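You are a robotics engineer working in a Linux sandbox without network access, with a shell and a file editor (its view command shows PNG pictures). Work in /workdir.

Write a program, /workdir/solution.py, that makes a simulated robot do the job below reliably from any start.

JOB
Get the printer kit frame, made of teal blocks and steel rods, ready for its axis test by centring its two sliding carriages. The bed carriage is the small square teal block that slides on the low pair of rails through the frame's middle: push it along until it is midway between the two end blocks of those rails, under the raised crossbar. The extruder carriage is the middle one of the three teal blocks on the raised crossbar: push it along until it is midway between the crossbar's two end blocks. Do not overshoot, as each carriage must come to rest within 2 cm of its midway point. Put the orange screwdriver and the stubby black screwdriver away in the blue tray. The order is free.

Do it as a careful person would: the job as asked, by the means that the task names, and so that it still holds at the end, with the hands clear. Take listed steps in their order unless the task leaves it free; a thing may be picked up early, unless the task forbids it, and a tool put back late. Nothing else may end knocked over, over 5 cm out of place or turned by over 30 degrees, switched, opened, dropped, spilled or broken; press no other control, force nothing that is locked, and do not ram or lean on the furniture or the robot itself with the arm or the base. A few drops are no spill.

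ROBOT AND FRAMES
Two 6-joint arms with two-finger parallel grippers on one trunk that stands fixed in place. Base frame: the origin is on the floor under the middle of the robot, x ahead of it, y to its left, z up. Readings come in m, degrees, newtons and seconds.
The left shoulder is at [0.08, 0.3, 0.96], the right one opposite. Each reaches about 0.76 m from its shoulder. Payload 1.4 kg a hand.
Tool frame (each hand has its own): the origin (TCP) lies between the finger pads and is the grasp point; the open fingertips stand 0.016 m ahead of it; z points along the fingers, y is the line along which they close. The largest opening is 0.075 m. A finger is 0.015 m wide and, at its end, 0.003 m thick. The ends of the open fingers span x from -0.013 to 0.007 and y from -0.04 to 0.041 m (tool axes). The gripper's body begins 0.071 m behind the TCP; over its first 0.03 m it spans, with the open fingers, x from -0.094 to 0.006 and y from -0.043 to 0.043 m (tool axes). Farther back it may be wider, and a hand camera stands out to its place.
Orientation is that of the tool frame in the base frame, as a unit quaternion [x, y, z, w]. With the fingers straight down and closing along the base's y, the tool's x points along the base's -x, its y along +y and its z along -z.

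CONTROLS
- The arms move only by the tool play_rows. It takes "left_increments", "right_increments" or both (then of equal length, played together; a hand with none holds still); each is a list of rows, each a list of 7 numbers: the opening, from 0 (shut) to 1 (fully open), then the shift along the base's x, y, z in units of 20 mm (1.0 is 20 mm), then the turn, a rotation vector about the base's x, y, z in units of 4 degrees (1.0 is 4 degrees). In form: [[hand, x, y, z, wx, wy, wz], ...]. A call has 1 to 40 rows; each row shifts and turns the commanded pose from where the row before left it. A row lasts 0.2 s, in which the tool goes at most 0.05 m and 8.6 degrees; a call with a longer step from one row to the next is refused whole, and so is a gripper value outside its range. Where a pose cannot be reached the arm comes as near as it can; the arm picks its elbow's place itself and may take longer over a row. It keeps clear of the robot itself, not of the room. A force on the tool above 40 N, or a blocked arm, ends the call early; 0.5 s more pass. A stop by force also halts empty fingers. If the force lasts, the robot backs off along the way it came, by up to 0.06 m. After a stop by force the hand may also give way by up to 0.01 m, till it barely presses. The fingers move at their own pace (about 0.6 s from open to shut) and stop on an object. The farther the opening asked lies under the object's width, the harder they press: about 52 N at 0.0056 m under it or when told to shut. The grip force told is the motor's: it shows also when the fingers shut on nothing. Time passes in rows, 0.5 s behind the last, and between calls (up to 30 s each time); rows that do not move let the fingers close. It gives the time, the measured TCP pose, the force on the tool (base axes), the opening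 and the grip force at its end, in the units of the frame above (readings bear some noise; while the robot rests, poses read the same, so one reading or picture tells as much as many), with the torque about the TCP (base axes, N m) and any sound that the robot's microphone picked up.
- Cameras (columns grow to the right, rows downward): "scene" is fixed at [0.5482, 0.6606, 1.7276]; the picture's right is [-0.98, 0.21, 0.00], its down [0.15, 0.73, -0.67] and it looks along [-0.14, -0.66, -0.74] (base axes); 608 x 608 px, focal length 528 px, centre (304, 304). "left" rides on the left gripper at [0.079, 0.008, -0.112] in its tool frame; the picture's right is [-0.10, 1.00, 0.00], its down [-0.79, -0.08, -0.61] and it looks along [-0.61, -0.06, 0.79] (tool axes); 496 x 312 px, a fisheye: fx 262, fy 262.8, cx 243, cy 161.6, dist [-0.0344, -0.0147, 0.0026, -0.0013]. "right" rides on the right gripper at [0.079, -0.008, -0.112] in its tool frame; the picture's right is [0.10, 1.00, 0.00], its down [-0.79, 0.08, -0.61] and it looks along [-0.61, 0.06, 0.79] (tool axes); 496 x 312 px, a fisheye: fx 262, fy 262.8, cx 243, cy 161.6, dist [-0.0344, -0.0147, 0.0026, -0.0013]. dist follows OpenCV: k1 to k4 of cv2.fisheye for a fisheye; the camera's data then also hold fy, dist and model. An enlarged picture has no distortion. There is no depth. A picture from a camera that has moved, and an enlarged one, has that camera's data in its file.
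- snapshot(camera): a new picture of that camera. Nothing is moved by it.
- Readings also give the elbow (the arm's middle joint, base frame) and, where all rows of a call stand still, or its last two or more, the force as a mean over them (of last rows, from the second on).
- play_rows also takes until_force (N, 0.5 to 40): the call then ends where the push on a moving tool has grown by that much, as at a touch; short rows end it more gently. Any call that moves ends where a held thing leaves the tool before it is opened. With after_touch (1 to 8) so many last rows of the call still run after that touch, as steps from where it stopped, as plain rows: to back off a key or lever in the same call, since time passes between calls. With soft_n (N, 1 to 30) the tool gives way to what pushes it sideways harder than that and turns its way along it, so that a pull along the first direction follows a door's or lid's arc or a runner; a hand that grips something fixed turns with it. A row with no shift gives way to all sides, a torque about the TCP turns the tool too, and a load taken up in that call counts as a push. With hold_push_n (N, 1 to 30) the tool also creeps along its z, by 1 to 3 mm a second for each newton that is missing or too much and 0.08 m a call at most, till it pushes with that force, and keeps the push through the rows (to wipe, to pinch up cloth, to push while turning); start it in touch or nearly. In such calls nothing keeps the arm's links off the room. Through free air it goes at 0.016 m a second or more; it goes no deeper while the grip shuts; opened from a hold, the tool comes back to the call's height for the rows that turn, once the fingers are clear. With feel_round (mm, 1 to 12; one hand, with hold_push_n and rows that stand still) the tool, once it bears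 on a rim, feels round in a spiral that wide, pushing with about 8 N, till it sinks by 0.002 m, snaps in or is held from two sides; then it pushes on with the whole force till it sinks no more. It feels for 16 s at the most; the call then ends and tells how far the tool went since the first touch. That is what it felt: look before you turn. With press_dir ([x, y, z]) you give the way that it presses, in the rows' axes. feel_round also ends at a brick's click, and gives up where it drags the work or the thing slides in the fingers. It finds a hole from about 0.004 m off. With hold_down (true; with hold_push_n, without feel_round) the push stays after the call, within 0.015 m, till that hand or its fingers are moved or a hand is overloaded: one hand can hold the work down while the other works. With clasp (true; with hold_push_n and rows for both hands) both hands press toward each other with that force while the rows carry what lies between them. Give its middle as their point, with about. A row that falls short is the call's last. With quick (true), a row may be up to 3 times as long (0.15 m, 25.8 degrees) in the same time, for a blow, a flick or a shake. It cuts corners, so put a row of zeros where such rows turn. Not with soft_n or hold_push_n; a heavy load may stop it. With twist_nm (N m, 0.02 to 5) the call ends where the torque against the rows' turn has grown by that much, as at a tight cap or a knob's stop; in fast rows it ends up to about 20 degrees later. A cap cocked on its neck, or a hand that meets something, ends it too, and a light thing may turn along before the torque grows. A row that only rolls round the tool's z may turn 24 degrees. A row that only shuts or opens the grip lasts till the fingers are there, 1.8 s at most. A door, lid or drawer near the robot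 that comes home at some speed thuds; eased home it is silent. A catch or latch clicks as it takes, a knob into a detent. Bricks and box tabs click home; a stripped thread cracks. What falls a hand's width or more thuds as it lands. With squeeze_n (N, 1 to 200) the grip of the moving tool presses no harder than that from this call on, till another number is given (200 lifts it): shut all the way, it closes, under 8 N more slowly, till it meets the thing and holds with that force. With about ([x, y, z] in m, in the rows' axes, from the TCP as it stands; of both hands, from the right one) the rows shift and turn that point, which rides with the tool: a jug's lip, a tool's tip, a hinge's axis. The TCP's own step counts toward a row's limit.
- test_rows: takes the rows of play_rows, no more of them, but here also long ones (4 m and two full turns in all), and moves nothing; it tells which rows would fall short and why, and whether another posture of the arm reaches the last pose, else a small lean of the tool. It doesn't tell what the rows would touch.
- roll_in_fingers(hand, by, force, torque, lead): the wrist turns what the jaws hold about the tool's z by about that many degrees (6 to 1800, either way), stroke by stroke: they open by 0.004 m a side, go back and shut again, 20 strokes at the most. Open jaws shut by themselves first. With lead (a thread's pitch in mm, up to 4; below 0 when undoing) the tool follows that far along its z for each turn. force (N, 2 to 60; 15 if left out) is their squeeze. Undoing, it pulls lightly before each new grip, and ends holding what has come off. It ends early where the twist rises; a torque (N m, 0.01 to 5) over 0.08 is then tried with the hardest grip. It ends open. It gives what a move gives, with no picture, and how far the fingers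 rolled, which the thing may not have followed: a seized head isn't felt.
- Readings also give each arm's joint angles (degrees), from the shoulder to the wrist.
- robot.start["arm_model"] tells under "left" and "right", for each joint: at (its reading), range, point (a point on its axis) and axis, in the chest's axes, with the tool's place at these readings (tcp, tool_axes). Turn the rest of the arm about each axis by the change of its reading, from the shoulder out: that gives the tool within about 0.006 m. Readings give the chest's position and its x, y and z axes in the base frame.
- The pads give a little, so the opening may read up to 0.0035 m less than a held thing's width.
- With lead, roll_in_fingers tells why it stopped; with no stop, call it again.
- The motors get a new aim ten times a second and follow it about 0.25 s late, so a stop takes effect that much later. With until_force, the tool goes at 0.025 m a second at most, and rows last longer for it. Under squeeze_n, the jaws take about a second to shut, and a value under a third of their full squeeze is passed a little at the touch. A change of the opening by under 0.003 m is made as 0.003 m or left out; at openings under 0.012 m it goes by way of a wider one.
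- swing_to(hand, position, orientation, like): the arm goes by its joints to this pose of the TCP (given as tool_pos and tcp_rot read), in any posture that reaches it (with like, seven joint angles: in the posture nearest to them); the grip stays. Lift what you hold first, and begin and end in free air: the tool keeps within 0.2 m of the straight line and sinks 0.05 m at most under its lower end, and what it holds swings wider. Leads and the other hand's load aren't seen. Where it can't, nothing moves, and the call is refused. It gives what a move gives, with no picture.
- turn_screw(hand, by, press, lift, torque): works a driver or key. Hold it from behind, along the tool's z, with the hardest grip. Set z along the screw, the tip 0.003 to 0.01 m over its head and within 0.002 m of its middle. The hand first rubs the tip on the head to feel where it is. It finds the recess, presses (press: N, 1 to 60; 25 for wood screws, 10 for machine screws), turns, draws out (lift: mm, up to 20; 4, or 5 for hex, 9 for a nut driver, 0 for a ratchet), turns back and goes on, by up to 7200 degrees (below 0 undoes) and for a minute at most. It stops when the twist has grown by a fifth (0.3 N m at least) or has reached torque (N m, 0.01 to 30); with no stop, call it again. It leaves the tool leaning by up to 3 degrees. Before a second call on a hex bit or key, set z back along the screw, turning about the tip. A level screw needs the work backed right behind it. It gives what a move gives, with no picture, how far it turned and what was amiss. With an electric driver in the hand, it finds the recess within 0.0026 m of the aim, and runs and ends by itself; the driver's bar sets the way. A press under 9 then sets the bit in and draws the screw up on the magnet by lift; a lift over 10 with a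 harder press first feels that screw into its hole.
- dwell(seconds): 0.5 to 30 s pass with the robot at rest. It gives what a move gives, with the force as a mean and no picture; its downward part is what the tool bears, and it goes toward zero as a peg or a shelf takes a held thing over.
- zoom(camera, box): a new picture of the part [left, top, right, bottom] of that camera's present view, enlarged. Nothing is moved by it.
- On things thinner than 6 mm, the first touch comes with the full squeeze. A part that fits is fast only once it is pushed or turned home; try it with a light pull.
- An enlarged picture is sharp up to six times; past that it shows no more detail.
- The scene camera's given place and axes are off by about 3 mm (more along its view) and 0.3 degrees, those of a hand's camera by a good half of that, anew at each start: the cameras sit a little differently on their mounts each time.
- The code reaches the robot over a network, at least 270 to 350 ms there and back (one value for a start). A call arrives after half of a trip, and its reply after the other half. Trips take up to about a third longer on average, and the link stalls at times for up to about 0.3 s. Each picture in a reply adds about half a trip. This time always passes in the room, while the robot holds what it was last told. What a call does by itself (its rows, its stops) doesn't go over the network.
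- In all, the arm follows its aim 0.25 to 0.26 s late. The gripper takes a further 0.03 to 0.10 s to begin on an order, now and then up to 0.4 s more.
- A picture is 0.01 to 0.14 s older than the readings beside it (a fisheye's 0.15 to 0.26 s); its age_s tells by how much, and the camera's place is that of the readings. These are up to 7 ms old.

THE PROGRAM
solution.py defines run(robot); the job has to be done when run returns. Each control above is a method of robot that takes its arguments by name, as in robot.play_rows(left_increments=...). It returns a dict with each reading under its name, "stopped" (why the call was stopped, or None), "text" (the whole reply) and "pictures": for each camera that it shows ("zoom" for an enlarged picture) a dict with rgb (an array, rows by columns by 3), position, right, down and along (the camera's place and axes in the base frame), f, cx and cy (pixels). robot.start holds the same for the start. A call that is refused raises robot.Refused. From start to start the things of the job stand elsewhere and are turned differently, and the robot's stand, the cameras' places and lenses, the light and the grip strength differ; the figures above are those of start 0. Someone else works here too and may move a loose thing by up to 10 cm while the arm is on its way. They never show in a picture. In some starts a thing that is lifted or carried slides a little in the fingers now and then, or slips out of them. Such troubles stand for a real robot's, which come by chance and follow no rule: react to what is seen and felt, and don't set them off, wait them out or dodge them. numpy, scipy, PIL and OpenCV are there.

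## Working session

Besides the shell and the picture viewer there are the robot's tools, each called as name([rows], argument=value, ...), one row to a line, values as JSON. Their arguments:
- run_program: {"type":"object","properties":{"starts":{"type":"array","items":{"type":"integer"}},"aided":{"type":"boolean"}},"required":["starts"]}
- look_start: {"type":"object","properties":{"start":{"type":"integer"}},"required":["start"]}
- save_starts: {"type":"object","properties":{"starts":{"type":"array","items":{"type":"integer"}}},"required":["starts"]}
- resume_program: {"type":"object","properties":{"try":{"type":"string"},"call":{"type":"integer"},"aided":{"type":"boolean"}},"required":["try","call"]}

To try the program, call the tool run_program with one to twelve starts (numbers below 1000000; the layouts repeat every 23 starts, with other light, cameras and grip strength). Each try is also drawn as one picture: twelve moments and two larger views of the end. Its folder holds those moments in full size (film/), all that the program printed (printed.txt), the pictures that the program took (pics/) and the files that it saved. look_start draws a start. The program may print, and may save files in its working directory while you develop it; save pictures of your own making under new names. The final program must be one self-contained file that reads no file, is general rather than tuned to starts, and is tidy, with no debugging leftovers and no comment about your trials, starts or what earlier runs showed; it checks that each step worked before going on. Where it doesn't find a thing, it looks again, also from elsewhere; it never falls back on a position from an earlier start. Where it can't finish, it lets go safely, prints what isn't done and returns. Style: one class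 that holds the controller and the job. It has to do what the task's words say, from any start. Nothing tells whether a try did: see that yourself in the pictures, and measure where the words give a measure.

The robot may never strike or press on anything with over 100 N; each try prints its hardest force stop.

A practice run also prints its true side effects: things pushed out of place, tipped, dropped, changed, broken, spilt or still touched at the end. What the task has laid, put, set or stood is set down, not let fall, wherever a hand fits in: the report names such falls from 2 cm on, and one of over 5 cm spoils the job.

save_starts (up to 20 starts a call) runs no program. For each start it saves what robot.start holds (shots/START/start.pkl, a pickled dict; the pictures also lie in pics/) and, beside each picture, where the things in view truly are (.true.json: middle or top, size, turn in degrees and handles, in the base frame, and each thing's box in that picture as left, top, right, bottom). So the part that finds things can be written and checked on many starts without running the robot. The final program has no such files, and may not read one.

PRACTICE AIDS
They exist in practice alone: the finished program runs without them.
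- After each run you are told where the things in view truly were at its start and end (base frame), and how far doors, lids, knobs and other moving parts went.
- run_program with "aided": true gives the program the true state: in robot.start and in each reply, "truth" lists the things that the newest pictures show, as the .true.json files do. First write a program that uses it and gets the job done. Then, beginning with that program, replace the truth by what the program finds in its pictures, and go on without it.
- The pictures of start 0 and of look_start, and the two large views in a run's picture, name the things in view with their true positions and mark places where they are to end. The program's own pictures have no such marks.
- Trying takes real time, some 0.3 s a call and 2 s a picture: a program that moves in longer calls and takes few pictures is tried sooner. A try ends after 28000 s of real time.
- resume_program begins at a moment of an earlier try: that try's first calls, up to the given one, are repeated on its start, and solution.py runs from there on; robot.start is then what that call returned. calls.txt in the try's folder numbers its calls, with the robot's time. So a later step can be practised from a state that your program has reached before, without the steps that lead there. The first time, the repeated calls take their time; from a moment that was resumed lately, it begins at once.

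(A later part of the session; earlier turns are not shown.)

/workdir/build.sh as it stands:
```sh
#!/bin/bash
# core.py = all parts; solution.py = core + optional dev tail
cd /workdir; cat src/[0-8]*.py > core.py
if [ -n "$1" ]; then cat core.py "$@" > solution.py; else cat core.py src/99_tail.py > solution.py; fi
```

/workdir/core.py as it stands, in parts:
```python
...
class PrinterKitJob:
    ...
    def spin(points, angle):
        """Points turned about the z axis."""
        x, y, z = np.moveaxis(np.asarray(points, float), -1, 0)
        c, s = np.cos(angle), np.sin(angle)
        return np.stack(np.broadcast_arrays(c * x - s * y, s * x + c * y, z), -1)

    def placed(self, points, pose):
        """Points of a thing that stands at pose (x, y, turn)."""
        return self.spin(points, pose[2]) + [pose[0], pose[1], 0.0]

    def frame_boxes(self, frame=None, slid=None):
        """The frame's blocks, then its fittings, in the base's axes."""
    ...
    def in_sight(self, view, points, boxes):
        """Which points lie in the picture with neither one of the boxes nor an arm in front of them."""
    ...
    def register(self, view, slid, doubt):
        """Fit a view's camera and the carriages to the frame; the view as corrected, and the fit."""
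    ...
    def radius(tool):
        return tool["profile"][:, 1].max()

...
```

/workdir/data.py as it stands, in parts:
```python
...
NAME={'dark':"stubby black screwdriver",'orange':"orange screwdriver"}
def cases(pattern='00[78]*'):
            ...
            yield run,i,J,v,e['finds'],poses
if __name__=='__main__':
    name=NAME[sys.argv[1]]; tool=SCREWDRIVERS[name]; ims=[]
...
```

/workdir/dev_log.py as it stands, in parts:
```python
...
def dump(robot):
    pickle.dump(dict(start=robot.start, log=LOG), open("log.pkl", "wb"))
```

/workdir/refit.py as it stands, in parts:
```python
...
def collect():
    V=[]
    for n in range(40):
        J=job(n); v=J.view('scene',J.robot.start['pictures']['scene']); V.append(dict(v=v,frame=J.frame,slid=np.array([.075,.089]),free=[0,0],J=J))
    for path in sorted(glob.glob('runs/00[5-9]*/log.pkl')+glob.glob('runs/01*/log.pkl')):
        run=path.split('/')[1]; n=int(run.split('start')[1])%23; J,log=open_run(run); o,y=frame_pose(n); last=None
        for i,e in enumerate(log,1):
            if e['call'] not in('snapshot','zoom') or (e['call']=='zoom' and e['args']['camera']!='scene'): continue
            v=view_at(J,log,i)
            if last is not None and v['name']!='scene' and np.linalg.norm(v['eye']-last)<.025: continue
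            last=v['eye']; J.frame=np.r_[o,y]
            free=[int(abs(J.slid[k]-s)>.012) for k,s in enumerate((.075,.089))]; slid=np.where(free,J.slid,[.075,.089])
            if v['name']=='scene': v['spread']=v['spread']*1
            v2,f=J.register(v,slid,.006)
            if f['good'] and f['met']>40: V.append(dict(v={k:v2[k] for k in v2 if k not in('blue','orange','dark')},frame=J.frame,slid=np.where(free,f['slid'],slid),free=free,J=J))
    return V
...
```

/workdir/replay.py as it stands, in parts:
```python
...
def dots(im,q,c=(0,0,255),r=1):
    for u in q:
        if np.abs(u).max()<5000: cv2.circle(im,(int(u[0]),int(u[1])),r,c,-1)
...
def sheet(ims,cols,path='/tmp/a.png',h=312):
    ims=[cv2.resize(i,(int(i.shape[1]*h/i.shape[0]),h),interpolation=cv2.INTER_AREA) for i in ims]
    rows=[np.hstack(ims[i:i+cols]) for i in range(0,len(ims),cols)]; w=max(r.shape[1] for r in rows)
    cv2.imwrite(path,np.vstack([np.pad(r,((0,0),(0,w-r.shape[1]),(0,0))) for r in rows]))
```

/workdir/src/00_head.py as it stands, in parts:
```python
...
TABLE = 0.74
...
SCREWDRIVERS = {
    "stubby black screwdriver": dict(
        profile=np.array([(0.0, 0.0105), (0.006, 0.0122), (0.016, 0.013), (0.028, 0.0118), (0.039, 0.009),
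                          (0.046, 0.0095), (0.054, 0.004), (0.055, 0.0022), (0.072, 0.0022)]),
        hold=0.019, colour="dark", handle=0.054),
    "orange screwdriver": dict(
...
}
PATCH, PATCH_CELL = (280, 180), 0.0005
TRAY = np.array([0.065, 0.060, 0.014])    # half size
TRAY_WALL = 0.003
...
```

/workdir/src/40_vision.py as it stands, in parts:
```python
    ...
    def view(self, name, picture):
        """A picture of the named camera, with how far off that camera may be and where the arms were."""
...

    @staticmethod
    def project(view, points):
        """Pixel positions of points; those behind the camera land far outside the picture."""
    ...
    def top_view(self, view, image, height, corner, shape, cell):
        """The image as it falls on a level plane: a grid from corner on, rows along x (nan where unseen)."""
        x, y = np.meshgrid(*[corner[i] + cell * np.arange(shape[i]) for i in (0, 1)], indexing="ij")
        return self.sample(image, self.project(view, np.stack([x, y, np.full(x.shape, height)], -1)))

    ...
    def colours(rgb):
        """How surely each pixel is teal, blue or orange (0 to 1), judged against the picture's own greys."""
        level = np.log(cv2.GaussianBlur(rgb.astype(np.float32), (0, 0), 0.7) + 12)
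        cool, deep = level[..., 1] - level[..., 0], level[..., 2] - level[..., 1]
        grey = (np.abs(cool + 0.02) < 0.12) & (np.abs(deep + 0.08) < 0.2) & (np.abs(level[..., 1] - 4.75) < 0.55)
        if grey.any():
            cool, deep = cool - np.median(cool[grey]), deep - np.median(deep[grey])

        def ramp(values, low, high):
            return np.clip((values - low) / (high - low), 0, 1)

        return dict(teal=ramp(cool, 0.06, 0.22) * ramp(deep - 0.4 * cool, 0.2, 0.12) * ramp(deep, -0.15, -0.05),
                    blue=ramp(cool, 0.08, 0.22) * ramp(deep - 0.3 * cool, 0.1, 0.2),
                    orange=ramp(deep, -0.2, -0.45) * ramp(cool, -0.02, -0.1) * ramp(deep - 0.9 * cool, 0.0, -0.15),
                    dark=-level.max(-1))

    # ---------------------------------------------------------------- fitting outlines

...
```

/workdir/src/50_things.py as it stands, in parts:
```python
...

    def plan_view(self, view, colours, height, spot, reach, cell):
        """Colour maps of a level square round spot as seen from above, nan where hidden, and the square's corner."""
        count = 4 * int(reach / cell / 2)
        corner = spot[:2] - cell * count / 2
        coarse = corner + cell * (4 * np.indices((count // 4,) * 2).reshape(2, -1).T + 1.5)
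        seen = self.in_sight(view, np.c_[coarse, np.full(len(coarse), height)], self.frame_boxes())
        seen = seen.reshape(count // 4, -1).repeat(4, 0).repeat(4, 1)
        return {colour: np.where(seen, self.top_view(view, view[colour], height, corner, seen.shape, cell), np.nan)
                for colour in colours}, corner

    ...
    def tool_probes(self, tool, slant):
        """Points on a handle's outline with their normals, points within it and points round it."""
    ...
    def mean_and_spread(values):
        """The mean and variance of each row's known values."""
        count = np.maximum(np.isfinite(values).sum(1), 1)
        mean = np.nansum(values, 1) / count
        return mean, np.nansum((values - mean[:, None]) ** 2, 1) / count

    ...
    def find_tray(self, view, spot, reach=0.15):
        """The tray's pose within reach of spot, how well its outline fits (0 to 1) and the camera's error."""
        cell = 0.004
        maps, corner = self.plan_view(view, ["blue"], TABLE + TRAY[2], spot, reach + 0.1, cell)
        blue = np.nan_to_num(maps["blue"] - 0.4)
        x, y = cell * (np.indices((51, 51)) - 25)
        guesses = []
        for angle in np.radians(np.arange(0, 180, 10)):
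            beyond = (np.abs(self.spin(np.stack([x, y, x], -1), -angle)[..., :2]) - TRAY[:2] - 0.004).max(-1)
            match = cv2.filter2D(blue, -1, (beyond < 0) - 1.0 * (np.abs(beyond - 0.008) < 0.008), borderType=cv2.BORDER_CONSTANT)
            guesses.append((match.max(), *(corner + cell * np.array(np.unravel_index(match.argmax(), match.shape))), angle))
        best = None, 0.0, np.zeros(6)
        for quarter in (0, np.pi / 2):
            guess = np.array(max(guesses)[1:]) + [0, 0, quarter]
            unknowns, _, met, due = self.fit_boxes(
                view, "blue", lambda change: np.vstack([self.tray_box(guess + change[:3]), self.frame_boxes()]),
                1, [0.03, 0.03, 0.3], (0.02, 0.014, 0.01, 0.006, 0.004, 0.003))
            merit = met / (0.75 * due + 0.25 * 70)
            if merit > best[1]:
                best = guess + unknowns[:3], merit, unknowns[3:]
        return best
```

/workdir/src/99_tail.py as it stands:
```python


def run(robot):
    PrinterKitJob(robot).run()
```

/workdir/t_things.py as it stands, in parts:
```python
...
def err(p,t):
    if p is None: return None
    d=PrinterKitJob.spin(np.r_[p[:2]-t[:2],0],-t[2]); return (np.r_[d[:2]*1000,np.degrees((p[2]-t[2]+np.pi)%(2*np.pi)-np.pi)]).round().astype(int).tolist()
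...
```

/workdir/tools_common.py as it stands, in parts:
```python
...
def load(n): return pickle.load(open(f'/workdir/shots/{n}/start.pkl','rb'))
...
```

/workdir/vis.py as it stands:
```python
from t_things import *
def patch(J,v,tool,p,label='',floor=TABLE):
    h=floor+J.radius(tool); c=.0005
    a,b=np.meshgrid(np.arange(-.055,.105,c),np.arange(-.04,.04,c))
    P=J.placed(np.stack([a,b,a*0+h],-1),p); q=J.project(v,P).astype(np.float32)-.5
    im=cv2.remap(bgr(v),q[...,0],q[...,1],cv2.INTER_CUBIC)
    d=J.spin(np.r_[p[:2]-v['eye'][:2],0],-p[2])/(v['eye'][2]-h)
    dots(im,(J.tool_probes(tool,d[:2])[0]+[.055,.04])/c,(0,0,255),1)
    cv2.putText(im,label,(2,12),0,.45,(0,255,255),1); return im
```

View /tmp/a.png

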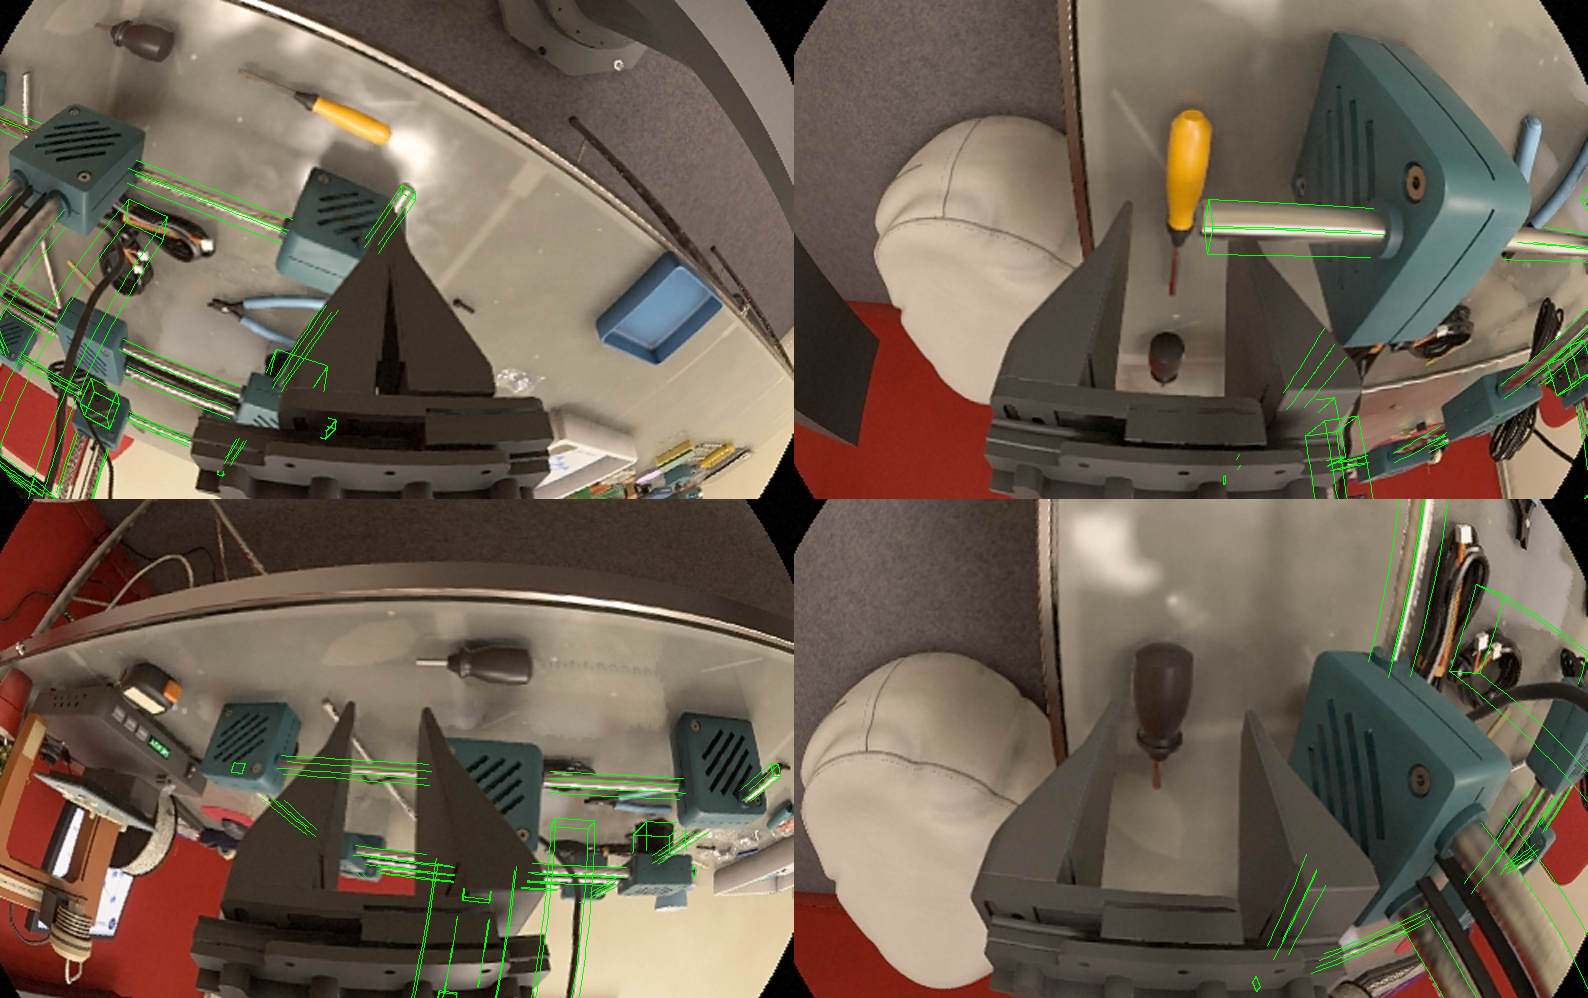

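```bash
cd /workdir && cat > exp.py <<'E'
from data import *
import itertools
CELL=.001
def maps_of(J,v,tool,spot,reach,floor):
    h=floor+J.radius(tool); lv=np.log(v['rgb'].astype(np.float32)+12)
    v=dict(v,r=lv[...,0],g=lv[...,1],b=lv[...,2])
    m,corner=J.plan_view(v,[tool['colour'],'teal','blue','r','g','b'],h,spot,reach+.06,CELL)
    ch=[m['g'],1.5*(m['r']-m['g']),1.5*(m['b']-m['g'])]
    z=0; e=0
    for c,s in zip(ch,(.6,1.0,1.0)):
        gx,gy=np.gradient(cv2.GaussianBlur(c,(5,5),s),CELL); z=z+(gx+1j*gy)**2; e=e+gx**2+gy**2
    bl=lambda a:cv2.GaussianBlur(a,(5,5),.9)
    e=bl(e); z=(bl(z.real)+1j*bl(z.imag))/(e+EPS**2)
    im=m[tool['colour']]; gx,gy=np.gradient(im,CELL); sl=(gx+1j*gy); sl/=np.hypot(np.abs(sl),25)
    return dict(im=im,z=z,busy=e/(e+EPS**2),sl=sl,tint=m['teal']+m['blue'],corner=corner,h=h,base=np.nanmedian(im) if np.isfinite(im).any() else 0)
EPS=35
def probes(J,tool,slant):
    rim,nr,within,around=[p[:,0]+1j*p[:,1] for p in J.tool_probes(tool,slant)]
    x=np.linspace(max(rim.real.max(),tool['profile'][-2,0]-tool['hold'])+.002,tool['profile'][-1,0]-tool['hold']-.002,10)
    around=around[(around.real<0)|(np.abs(around.imag)>.006)]
    c=(rim.real.max()+rim.real.min())/2; sector=(np.angle((rim-c).real*.6+1j*rim.imag)/(np.pi/3)+.5).astype(float)//1%6
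    return dict(rim=rim,nr=nr,within=within,around=around,shaft=np.r_[x+.0015j,x-.0015j],off=np.r_[x+.008j,x-.008j],beyond=x[-1]+.008+np.array([0,.003,.006])[:,None].repeat(2,1).ravel()+np.tile([.0015j,-.0015j],3),sector=sector)
NAMES='signed unsigned worst shaft off beyond even tint busy_out busy_in seen dark shaftseen signedworst'.split()
def feats(M,poses,P,J):
    rot=np.exp(1j*poses[:,2:]); o=(poses[:,0]-M['corner'][0]+1j*(poses[:,1]-M['corner'][1]))[:,None]; n=len(M['im'])
    def at(k,p):
        q=(o+rot*p)/CELL; return M[k][(q.real+.5).astype(int).clip(0,n-1),(q.imag+.5).astype(int).clip(0,n-1)]
    def mean(a,pri=.25): return np.nansum(a,1)/(pri*a.shape[1]+(1-pri)*np.isfinite(a).sum(1))
    N=P['nr']*rot
    f=-(at('sl',P['rim'])*N.conj()).real; f=f*np.abs(f); u=(at('z',P['rim'])*N.conj()**2).real
    def worst(a):
        s=np.stack([(np.nansum(a[:,P['sector']==k],1)+.45*(np.isnan(a[:,P['sector']==k]).sum(1)+1))/((P['sector']==k).sum()+1) for k in range(6)],1); return np.sort(s,1)[:,:2].mean(1)
    line=lambda p:-(at('z',p)*rot.conj()**2).real
    (i,iv),(ou,ov)=(J.mean_and_spread(at('im',P[k])) for k in('within','around'))
    even=(i-ou)/np.sqrt((i-ou)**2+2*(iv+ov)+.02)
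    return np.stack([mean(f),mean(u),worst(u),mean(line(P['shaft'])),mean(line(P['off'])),mean(line(P['beyond'])),even,mean(at('tint',P['within']),.01),mean(at('busy',P['around']),.01),mean(at('busy',P['within']),.01),np.isfinite(u).mean(1),np.clip(i-M['base'],-.5,.7),np.isfinite(line(P['shaft'])).mean(1),worst(f)],1)
def search(J,v,tool,M,spot,reach,W,top=10,angles=np.radians(np.arange(0,360,12))):
    def pa(p): return probes(J,tool,J.spin(np.r_[p[:2]-v['eye'][:2],0]/(v['eye'][2]-M['h']),-p[2])[:2])
    st=np.arange(-reach,reach,.003); pl=spot[:2]+np.array(list(itertools.product(st,st))); im=M['im']
    so=np.nan_to_num(im-ndimage.grey_opening(np.nan_to_num(im,nan=-9),45))>.25
    pl=pl[ndimage.maximum_filter(so,11)[tuple(((pl-M['corner'])/CELL).astype(int).T)]]
    if not len(pl): return []
    G=[]
    for a in angles:
        ps=np.c_[pl,np.full(len(pl),a)]; P=pa(np.r_[spot[:2],a]); P={k:x[:36] if k in('rim','nr','sector') else x[:20] for k,x in P.items()}
        m=feats(M,ps,P,J)@W; G.append((m.max(),*ps[m.argmax()]))
    sten=np.array(list(itertools.product(range(-2,3),repeat=3)))*[.001,.001,.04]; out=[]
    for _,*p in sorted(G)[-top:]:
        P=pa(np.array(p))
        for s in (1.5,1,.5):
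            ps=p+s*sten; F=feats(M,ps,P,J); k=(F@W).argmax(); p=ps[k]
        out.append((F[k]@W,p,F[k]))
    return sorted(out,key=lambda o:-o[0])
def work(a):
    pat,col,W=a; name=NAME[col]; tool=SCREWDRIVERS[name]; rows=[]
    for run,i,J,v,finds,poses in cases(pat):
        v,_=(J.register(v,J.slid,.003)); t,fl=poses[name]; fl=TABLE+(.004 if fl>.742 else 0)
        if poses[name][1]>.75: continue
        spot=np.r_[finds[-1][1][:2],0]; M=maps_of(J,v,tool,spot,.14,TABLE)
        for m,p,F in search(J,v,tool,M,spot,.14,W):
            if np.linalg.norm(p[:2]-t[:2])>.05: rows.append(dict(y=0,run=run,i=i,p=p,F=F,cam=v['name']))
            else: rows.append(dict(y=-1,run=run,i=i,p=p,F=F,cam=v['name'],err=err(p,t)))
        d=np.r_[t[:2],.75]-v['eye']
        if np.linalg.norm(d[:2])<1.4*-d[2] and (v['name']=='scene' or np.linalg.norm(d)<.36) and J.in_sight(v,np.array([[*t[:2],.76]]),J.frame_boxes())[0]:
            M=maps_of(J,v,tool,t,.03,fl); r=search(J,v,tool,M,t,.016,W,3,t[2]+np.radians([-5,0,5]))
            if r and r[0][2][10]>.6: rows.append(dict(y=1,run=run,i=i,p=r[0][1],F=r[0][2],cam=v['name'],err=err(r[0][1],t),fl=fl))
    return rows
if __name__=='__main__':
    from multiprocessing import Pool
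    import os
    col=sys.argv[1]; W=np.load('W.npy') if os.path.exists('W.npy') else np.array([1,1,.5,.6,-.2,-.2,.5,-.7,-.3,-.1,.2,0,0,0])
    runs=sorted(p.split('/')[-2] for p in glob.glob('runs/00[789]*/log.pkl')+glob.glob('runs/01*/log.pkl'))
    with Pool(2) as p: rows=sum(p.map(work,[(r,col,W) for r in runs],1),[])
    pickle.dump(rows,open(f'rows_{col}.pkl','wb')); y=np.array([r['y'] for r in rows]); s=np.array([r['F']@W for r in rows])
    print((y==1).sum(),np.percentile(s[y==1],[0,5,10,25,50]).round(2),(y==0).sum(),np.sort(s[y==0])[::-1][[0,3,10,30,100]].round(2))
E
sed -i 's/np.full(len(coarse), height)\], self.frame_boxes())/np.full(len(coarse), height)], self.frame_boxes() + [0, 0, 0, 0.002, 0.002, 0.002, 0])/' src/50_things.py; ./build.sh; export OMP_NUM_THREADS=1 OPENBLAS_NUM_THREADS=1; time python3 exp.py dark
```

```text
149 [nan nan nan nan nan] 2489 [ nan  nan  nan  nan 1.99]/workdir/exp.py:13: RuntimeWarning: invalid value encountered in divide
  e=bl(e); z=(bl(z.real)+1j*bl(z.imag))/(e+EPS**2)
/workdir/exp.py:13: RuntimeWarning: invalid value encountered in divide
  e=bl(e); z=(bl(z.real)+1j*bl(z.imag))/(e+EPS**2)
/workdir/exp.py:14: RuntimeWarning: invalid value encountered in divide
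  im=m[tool['colour']]; gx,gy=np.gradient(im,CELL); sl=(gx+1j*gy); sl/=np.hypot(np.abs(sl),25)
/workdir/exp.py:14: RuntimeWarning: invalid value encountered in divide
  im=m[tool['colour']]; gx,gy=np.gradient(im,CELL); sl=(gx+1j*gy); sl/=np.hypot(np.abs(sl),25)
/workdir/exp.py:28: RuntimeWarning: invalid value encountered in divide
  def mean(a,pri=.25): return np.nansum(a,1)/(pri*a.shape[1]+(1-pri)*np.isfinite(a).sum(1))
/workdir/exp.py:28: RuntimeWarning: invalid value encountered in divide
  def mean(a,pri=.25): return np.nansum(a,1)/(pri*a.shape[1]+(1-pri)*np.isfinite(a).sum(1))

real	3m37.618s
user	6m37.243s
sys	0m1.992s
```

```bash
cd /workdir && cat > fitw.py <<'E'
import pickle,sys,numpy as np
from scipy.optimize import minimize
np.set_printoptions(suppress=True,precision=2,linewidth=170)
from exp import NAMES
rows=[r for r in pickle.load(open('rows_dark.pkl','rb')) if np.isfinite(r['F']).all()]
X=np.array([r['F'] for r in rows]); y=np.array([r['y'] for r in rows])
def fit(use,lam=.02):
    k=y>=0; A=np.c_[X[k][:,use],np.ones(k.sum())]; t=2*y[k]-1
    w=minimize(lambda w:np.logaddexp(0,-t*(A@w)).sum()+lam*(w[:-1]**2).sum(),np.zeros(A.shape[1])); return w.x,w.fun
print(NAMES); print(X[y==1].mean(0),X[y==1].std(0),X[y==0].mean(0),X[y==0].std(0),sep='\n')
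use=list(range(len(NAMES)))
while len(use)>2:
    w,f=fit(use); s=X[:,use]@w[:-1]+w[-1]; print(round(f,1),{NAMES[u]:round(float(x),1) for u,x in zip(use,w)},round(w[-1],1),np.percentile(s[y==1],[0,5,10,25,50]),np.sort(s[y==0])[::-1][[0,3,10,30]])
    if len(use)==int(sys.argv[1]): W=np.zeros(len(NAMES)); W[use]=w[:-1]; np.save('W.npy',W); print('saved')
    use=min(([u for u in use if u!=d] for d in use),key=lambda u:fit(u)[1])
E
python3 fitw.py 8
```

```text
['signed', 'unsigned', 'worst', 'shaft', 'off', 'beyond', 'even', 'tint', 'busy_out', 'busy_in', 'seen', 'dark', 'shaftseen', 'signedworst']
[ 0.736  0.679  0.516  0.798 -0.006 -0.039  0.701  0.005  0.458  0.801  0.968  0.674  0.978  0.525]
[0.109 0.105 0.135 0.171 0.132 0.154 0.17  0.026 0.082 0.059 0.082 0.06  0.141 0.196]
[0.438 0.351 0.227 0.362 0.1   0.039 0.622 0.055 0.45  0.623 0.636 0.509 0.638 0.263]
[0.147 0.149 0.19  0.347 0.228 0.35  0.217 0.169 0.175 0.242 0.323 0.256 0.457 0.171]
46.4 {'signed': 7.5, 'unsigned': 7.5, 'worst': 13.0, 'shaft': 10.8, 'off': -6.6, 'beyond': -2.6, 'even': -4.7, 'tint': -1.8, 'busy_out': -1.2, 'busy_in': -0.6, 'seen': 7.1, 'dark': 1.8, 'shaftseen': -3.2, 'signedworst': 2.9} -22.8 [-4.013 -0.388  0.786  3.333  5.49 ] [ 1.111  0.34  -1.194 -2.115]
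46.4 {'signed': 7.4, 'unsigned': 7.5, 'worst': 13.0, 'shaft': 10.8, 'off': -6.7, 'beyond': -2.6, 'even': -4.6, 'tint': -1.8, 'busy_out': -1.3, 'seen': 7.1, 'dark': 1.8, 'shaftseen': -3.3, 'signedworst': 2.8} -23.1 [-3.985 -0.36   0.79   3.345  5.449] [ 1.165  0.358 -1.21  -2.161]
46.6 {'signed': 7.5, 'unsigned': 7.8, 'worst': 13.1, 'shaft': 10.9, 'off': -6.8, 'beyond': -2.6, 'even': -4.6, 'tint': -1.6, 'seen': 6.9, 'dark': 1.4, 'shaftseen': -3.3, 'signedworst': 2.9} -23.8 [-4.08  -0.307  0.847  3.144  5.435] [ 1.078  0.193 -1.127 -2.173]
46.8 {'signed': 7.4, 'unsigned': 7.9, 'worst': 13.1, 'shaft': 11.0, 'off': -6.9, 'beyond': -2.7, 'even': -4.0, 'tint': -1.7, 'seen': 7.1, 'shaftseen': -3.4, 'signedworst': 3.0} -23.5 [-3.993 -0.353  0.857  3.199  5.512] [ 0.994  0.147 -1.138 -2.184]
47.3 {'signed': 7.2, 'unsigned': 7.7, 'worst': 13.2, 'shaft': 11.2, 'off': -6.9, 'beyond': -2.7, 'even': -3.9, 'seen': 7.0, 'shaftseen': -3.1, 'signedworst': 3.3} -23.7 [-3.833 -0.481  0.796  3.183  5.497] [ 0.912  0.171 -1.131 -2.271]
48.5 {'signed': 10.9, 'unsigned': 6.6, 'worst': 13.6, 'shaft': 10.8, 'off': -6.6, 'beyond': -2.6, 'even': -3.7, 'seen': 6.3, 'shaftseen': -2.8} -23.9 [-3.602 -0.252  0.929  3.068  5.238] [ 1.289  0.037 -0.879 -2.123]
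50.5 {'signed': 11.0, 'unsigned': 7.8, 'worst': 12.9, 'shaft': 8.8, 'off': -6.5, 'beyond': -2.6, 'even': -3.8, 'seen': 5.2} -24.5 [-3.377 -0.684  0.932  2.845  5.181] [ 1.241  0.168 -1.051 -2.034]
saved
53.6 {'signed': 12.9, 'worst': 15.8, 'shaft': 8.3, 'off': -5.6, 'beyond': -2.4, 'even': -3.6, 'seen': 5.8} -22.7 [-4.105 -0.59   0.879  2.706  4.731] [ 1.156  0.261 -0.935 -2.072]
57.0 {'signed': 9.9, 'worst': 15.8, 'shaft': 8.7, 'off': -5.4, 'beyond': -2.2, 'seen': 6.2} -24.0 [-4.89  -0.118  0.813  2.829  4.519] [ 0.996  0.277 -1.05  -1.972]
64.7 {'signed': 8.4, 'worst': 16.0, 'shaft': 8.1, 'off': -5.4, 'seen': 7.0} -23.5 [-5.069 -0.872  0.385  2.495  4.24 ] [ 1.416 -0.099 -0.51  -1.7  ]
77.0 {'worst': 19.6, 'shaft': 8.0, 'off': -5.5, 'seen': 7.9} -20.4 [-5.102 -1.35   0.03   1.892  3.88 ] [ 1.509  0.716 -0.449 -1.326]
101.0 {'worst': 19.5, 'shaft': 6.8, 'seen': 7.1} -19.4 [-4.749 -1.766 -0.762  1.061  2.887] [ 2.106  1.169  0.293 -1.202]
```

```bash
cd /workdir && python3 - <<'E'
s=open('src/50_things.py').read()
a=s.index("    def plan_view"); b=s.index("    @staticmethod\n    def tray_box")
s=s[:a]+'''    def plan_view(self, view, images, height, spot, reach, cell):
        """The images on a level square round spot as seen from above, nan where hidden, and the square's corner."""
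        count = 4 * int(reach / cell / 2)
        corner = spot[:2] - cell * count / 2
        coarse = corner + cell * (4 * np.indices((count // 4,) * 2).reshape(2, -1).T + 1.5)
        boxes = self.frame_boxes() + np.r_[0, 0, 0, np.full(3, 0.002), 0]
        seen = self.in_sight(view, np.c_[coarse, np.full(len(coarse), height)], boxes)
        seen = seen.reshape(count // 4, -1).repeat(4, 0).repeat(4, 1)
        maps = [self.top_view(view, image, height, corner, seen.shape, cell) for image in images]
        return [np.where(seen, one, np.nan) for one in maps], corner

    def tool_maps(self, view, tool, height, spot, reach):
        """Maps round spot of a screwdriver's colour, of its slope and of how all edges lie, and their corner.

        Directions are complex numbers; that of an edge is squared, so that it is the same whichever side is darker.
        """
        red, green, blue = np.moveaxis(np.log(view["rgb"].astype(np.float32) + 12), -1, 0)
        (colour, *channels), corner = self.plan_view(
            view, [view[tool["colour"]], green, 1.5 * (red - green), 1.5 * (blue - green)], height, spot, reach, CELL)

        def blurred(values, width):
            return ndimage.gaussian_filter(values, width, radius=2)

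        def slope(values):
            along_x, along_y = np.gradient(values, CELL)
            return along_x + 1j * along_y

        squares = np.array([slope(blurred(values, width)) ** 2 for values, width in zip(channels, (0.6, 1.0, 1.0))])
        edges = blurred(squares.sum(0), 0.9) * (blurred(np.abs(squares).sum(0), 0.9) + FAINT ** 2) ** -1
        return colour, slope(colour) * np.hypot(np.abs(slope(colour)), FAINT) ** -1, edges, corner

    def tool_probes(self, tool, slant):
        """Points round a handle's outline, their normals, and points along the shaft, from the grip point.

        All are complex numbers on the level of the screwdriver's axis.  slant is the sideways run of the line
        of sight for each unit of its drop, in the screwdriver's own axes.
        """
        along = np.arange(0, tool["handle"], 0.001)
        round_it = np.linspace(0, 2 * np.pi, 24, endpoint=False)
        disc = np.sin(round_it) * slant + np.cos(round_it) * 1j
        discs = np.interp(along, *tool["profile"].T)[:, None] * disc + along[:, None] - tool["hold"]
        hull = cv2.convexHull(np.float32([discs.real.ravel(), discs.imag.ravel()]).T.copy() / CELL)[:, 0] @ [CELL, CELL * 1j]
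        hull = np.roll(hull, -hull.real.argmin())
        hull = np.r_[hull, hull[0]]
        marks = np.r_[0, np.cumsum(np.abs(np.diff(hull)))]
        rim = np.interp((np.arange(RIM_PROBES) / RIM_PROBES - 1 / 12) % 1 * marks[-1], marks, hull)
        normals = 1j * (np.roll(rim, 1) - np.roll(rim, -1))
        first, last = tool["profile"][-2:, 0] - tool["hold"]
        shaft = np.linspace(min(max(rim.real.max(), first) + 0.002, last - 0.004), last - 0.002, 10)
        return rim, normals / np.abs(normals), shaft + 1j * np.resize([1, -1], 10) * 0.0015

    @staticmethod
    def known_mean(values, otherwise=0.0, weight=0.25):
        """The mean of the last axis, in which each unknown value counts, with a small weight, as otherwise."""
        weights = np.where(np.isfinite(values), 1.0, weight)
        return (np.nan_to_num(values, nan=otherwise) * weights).sum(-1) / weights.sum(-1)

    def tool_fit(self, maps, probes, poses):
        """How well a screwdriver fits the maps at each pose: a closed outline of its colour, and a lone shaft."""
        (_, slope, edges, corner), (rim, normals, shaft) = maps, probes
        heading = np.exp(1j * poses[:, 2:])

        def at(values, points):
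            cells = (((poses[:, :2] - corner) @ [[1], [1j]]) + heading * points) / CELL + 0.5 + 0.5j
            return values[tuple(part.astype(int).clip(0, len(values) - 1) for part in (cells.real, cells.imag))]

        def lengthwise(points):
            return self.known_mean(-(at(edges, points) * heading.conj() ** 2).real)

        inward = -(at(slope, rim) * (normals * heading).conj()).real
        aligned = (at(edges, rim) * (normals * heading).conj() ** 2).real
        weakest = np.sort(self.known_mean(aligned.reshape(len(poses), 6, -1), 0.45, 1.0))[:, :2].mean(1)
        beside, beyond = shaft.real + 5 * shaft.imag * 1j, shaft[-4:] + 0.012
        return (0.27 * self.known_mean(inward * np.abs(inward)) + 0.4 * weakest + 0.15 * np.isfinite(aligned).mean(1)
                + 0.22 * lengthwise(shaft) - 0.14 * lengthwise(beside) - 0.06 * lengthwise(beyond))

    def find_tool(self, view, tool, spot, reach, floor=TABLE):
        """The pose within reach of spot at which a screwdriver best fits the view, and how well (about 0 to 1)."""
        height = floor + self.radius(tool)
        maps = self.tool_maps(view, tool, height, spot, reach + 0.09)
        colour, corner = maps[0], maps[-1]

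        def best_of(poses, near):
            slant = (near[:2] - view["eye"][:2]) @ [1, 1j] / (view["eye"][2] - height) * np.exp(-1j * near[2])
            merits = self.tool_fit(maps, self.tool_probes(tool, slant), poses)
            return poses[merits.argmax()], merits.max()

        steps = np.arange(-reach, reach, 0.003)
        places = spot[:2] + np.array(list(itertools.product(steps, steps)))
        stands_out = np.nan_to_num(colour - ndimage.grey_opening(np.nan_to_num(colour, nan=-9), 45)) > 0.25
        places = places[ndimage.maximum_filter(stands_out, 11)[tuple(((places - corner) / CELL).astype(int).T)]]
        places = places[np.linalg.norm(places - view["eye"][:2], axis=1) < 1.7 * (view["eye"][2] - height)]
        fits = []
        for tile in np.unique(places // 0.08, axis=0):
            near = places[(places // 0.08 == tile).all(1)]
            fits += [best_of(np.c_[near, np.full(len(near), angle)], np.r_[near.mean(0), angle])
                     for angle in np.radians(np.arange(0, 360, 10))]
        stencil = np.array(list(itertools.product(range(-2, 3), repeat=3))) * [0.001, 0.001, 0.04]
        for count, size in ((16, 1.2), (8, 0.8), (4, 0.4)):
            fits = [best_of(pose + size * stencil, pose) for pose, _ in sorted(fits, key=lambda fit: -fit[1])[:count]]
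        return max(fits, key=lambda fit: fit[1], default=(None, 0.0))

'''+s[b:]
s=s.replace('''maps, corner = self.plan_view(view, ["blue"], TABLE + TRAY[2], spot, reach + 0.1, cell)
        blue = np.nan_to_num(maps["blue"] - 0.4)''','''(blue,), corner = self.plan_view(view, [view["blue"]], TABLE + TRAY[2], spot, reach + 0.1, cell)
        blue = np.nan_to_num(blue - 0.4)''')
open('src/50_things.py','w').write(s)
s=open('src/00_head.py').read()
s=s.replace("PATCH, PATCH_CELL = (280, 180), 0.0005\n","CELL = 0.001                # of the maps in which screwdrivers are sought\nFAINT = 32                  # a faint edge's change of log brightness for each metre\nRIM_PROBES = 60\n")
open('src/00_head.py','w').write(s)
s=open('src/40_vision.py').read()
a=s.index("        return dict(teal=ramp"); b=s.index("    # ---------------------------------------------------------------- fitting outlines")
s=s[:a]+'''        teal = ramp(cool, 0.06, 0.22) * ramp(deep - 0.4 * cool, 0.2, 0.12) * ramp(deep, -0.15, -0.05)
        blue = ramp(cool, 0.08, 0.22) * ramp(deep - 0.3 * cool, 0.1, 0.2)
        orange = ramp(deep, -0.2, -0.45) * ramp(cool, -0.02, -0.1) * ramp(deep - 0.9 * cool, 0.0, -0.15)
        return dict(teal=teal, blue=blue, orange=orange, dark=-level.max(-1) - 0.7 * (teal + blue))

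'''+s[b:]
open('src/40_vision.py','w').write(s)
s=open('vis.py').read()
s=s.replace("dots(im,(J.tool_probes(tool,d[:2])[0]+[.055,.04])/c,(0,0,255),1)","r,n,sh=J.tool_probes(tool,d[0]+1j*d[1]); r=np.r_[r,sh[-1]]; dots(im,(np.c_[r.real,r.imag]+[.055,.04])/c,(0,0,255),1)")
open('vis.py','w').write(s)
E
./build.sh; cat > ev.py <<'E'
from data import *
def work(a):
    pat,col=a; name=NAME[col]; tool=SCREWDRIVERS[name]; rows=[]
    for run,i,J,v,finds,poses in cases(pat):
        v,_=(J.register(v,J.slid,.003)); t,fl=poses[name]
        if fl>.75: continue
        fl=TABLE+(.004 if fl>.742 else 0); spot=np.r_[finds[-1][1][:2],0]; lab=f'{run[1:3]}.{run[9:]}#{i}{v["name"][0]}'
        t0=time.time(); p,m=J.find_tool(v,tool,spot,.14); dt=time.time()-t0
        near=p is not None and np.linalg.norm(p[:2]-t[:2])<.04
        if p is not None and not near: rows.append(dict(y=0,m=m,im=patch(J,v,tool,p,f'{lab} {m:.2f}'),dt=dt))
        d=np.r_[t[:2],.75]-v['eye']
        if np.linalg.norm(d[:2])<1.4*-d[2] and (v['name']=='scene' or np.linalg.norm(d)<.36) and J.in_sight(v,J.placed(np.array([[0,0,.755],[-.015,0,.755],[.025,0,.755]]),t),J.frame_boxes()).sum()>1:
            p,m=J.find_tool(v,tool,t,.025,fl)
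            if p is not None: rows.append(dict(y=1,m=m,e=err(p,t),im=patch(J,v,tool,p,f'{lab} {m:.2f} {err(p,t)}',fl),dt=dt,cam=v['name'],fl=fl))
    return rows
if __name__=='__main__':
    from multiprocessing import Pool
    col=sys.argv[1]; runs=sorted(p.split('/')[-2] for p in glob.glob('runs/00[789]*/log.pkl')+glob.glob('runs/01*/log.pkl'))
    with Pool(2) as p: rows=sum(p.map(work,[(r,col) for r in runs],1),[])
    P=sorted([r for r in rows if r['y']],key=lambda r:r['m']); N=sorted([r for r in rows if not r['y']],key=lambda r:-r['m'])
    bad=[r for r in P if abs(r['e'][2])>12]
    print(len(P),np.percentile([r['m'] for r in P],[0,5,10,25,50,90]),len(N),np.array([N[k]['m'] for k in (0,1,3,10,30) if k<len(N)]),'bad',[(round(float(r['m']),2),r['e'][2]) for r in bad],np.mean([r['dt'] for r in rows]))
    sheet([r['im'] for r in P[:18]+N[:12]],6,h=135,path=f'/tmp/{col}.png'); pickle.dump([{k:x for k,x in r.items() if k!='im'} for r in rows],open(f'ev_{col}.pkl','wb'))
E
export OMP_NUM_THREADS=1 OPENBLAS_NUM_THREADS=1; time python3 ev.py dark; python3 ev.py orange
```

```text
161 [0.403 0.461 0.61  0.666 0.721 0.865] 203 [0.634 0.626 0.607 0.59  0.555] bad [(0.47, 177), (0.63, 15), (0.65, 14), (0.66, 13), (0.69, 13), (0.7, 13), (0.71, 13)] 0.8062691374139471
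114 [0.432 0.487 0.516 0.62  0.706 0.85 ] 174 [0.718 0.694 0.533 0.463 0.379] bad [(0.43, 140), (0.58, 175)] 0.3090110503964954
real	3m20.111s
user	6m3.762s
sys	0m3.445s
```

```bash
cd /workdir && python3 -c "
import cv2,numpy as np
cv2.imwrite('/tmp/a.png',np.vstack([cv2.imread('/tmp/dark.png'),cv2.imread('/tmp/orange.png')]))"
```

```text
(no output)
```

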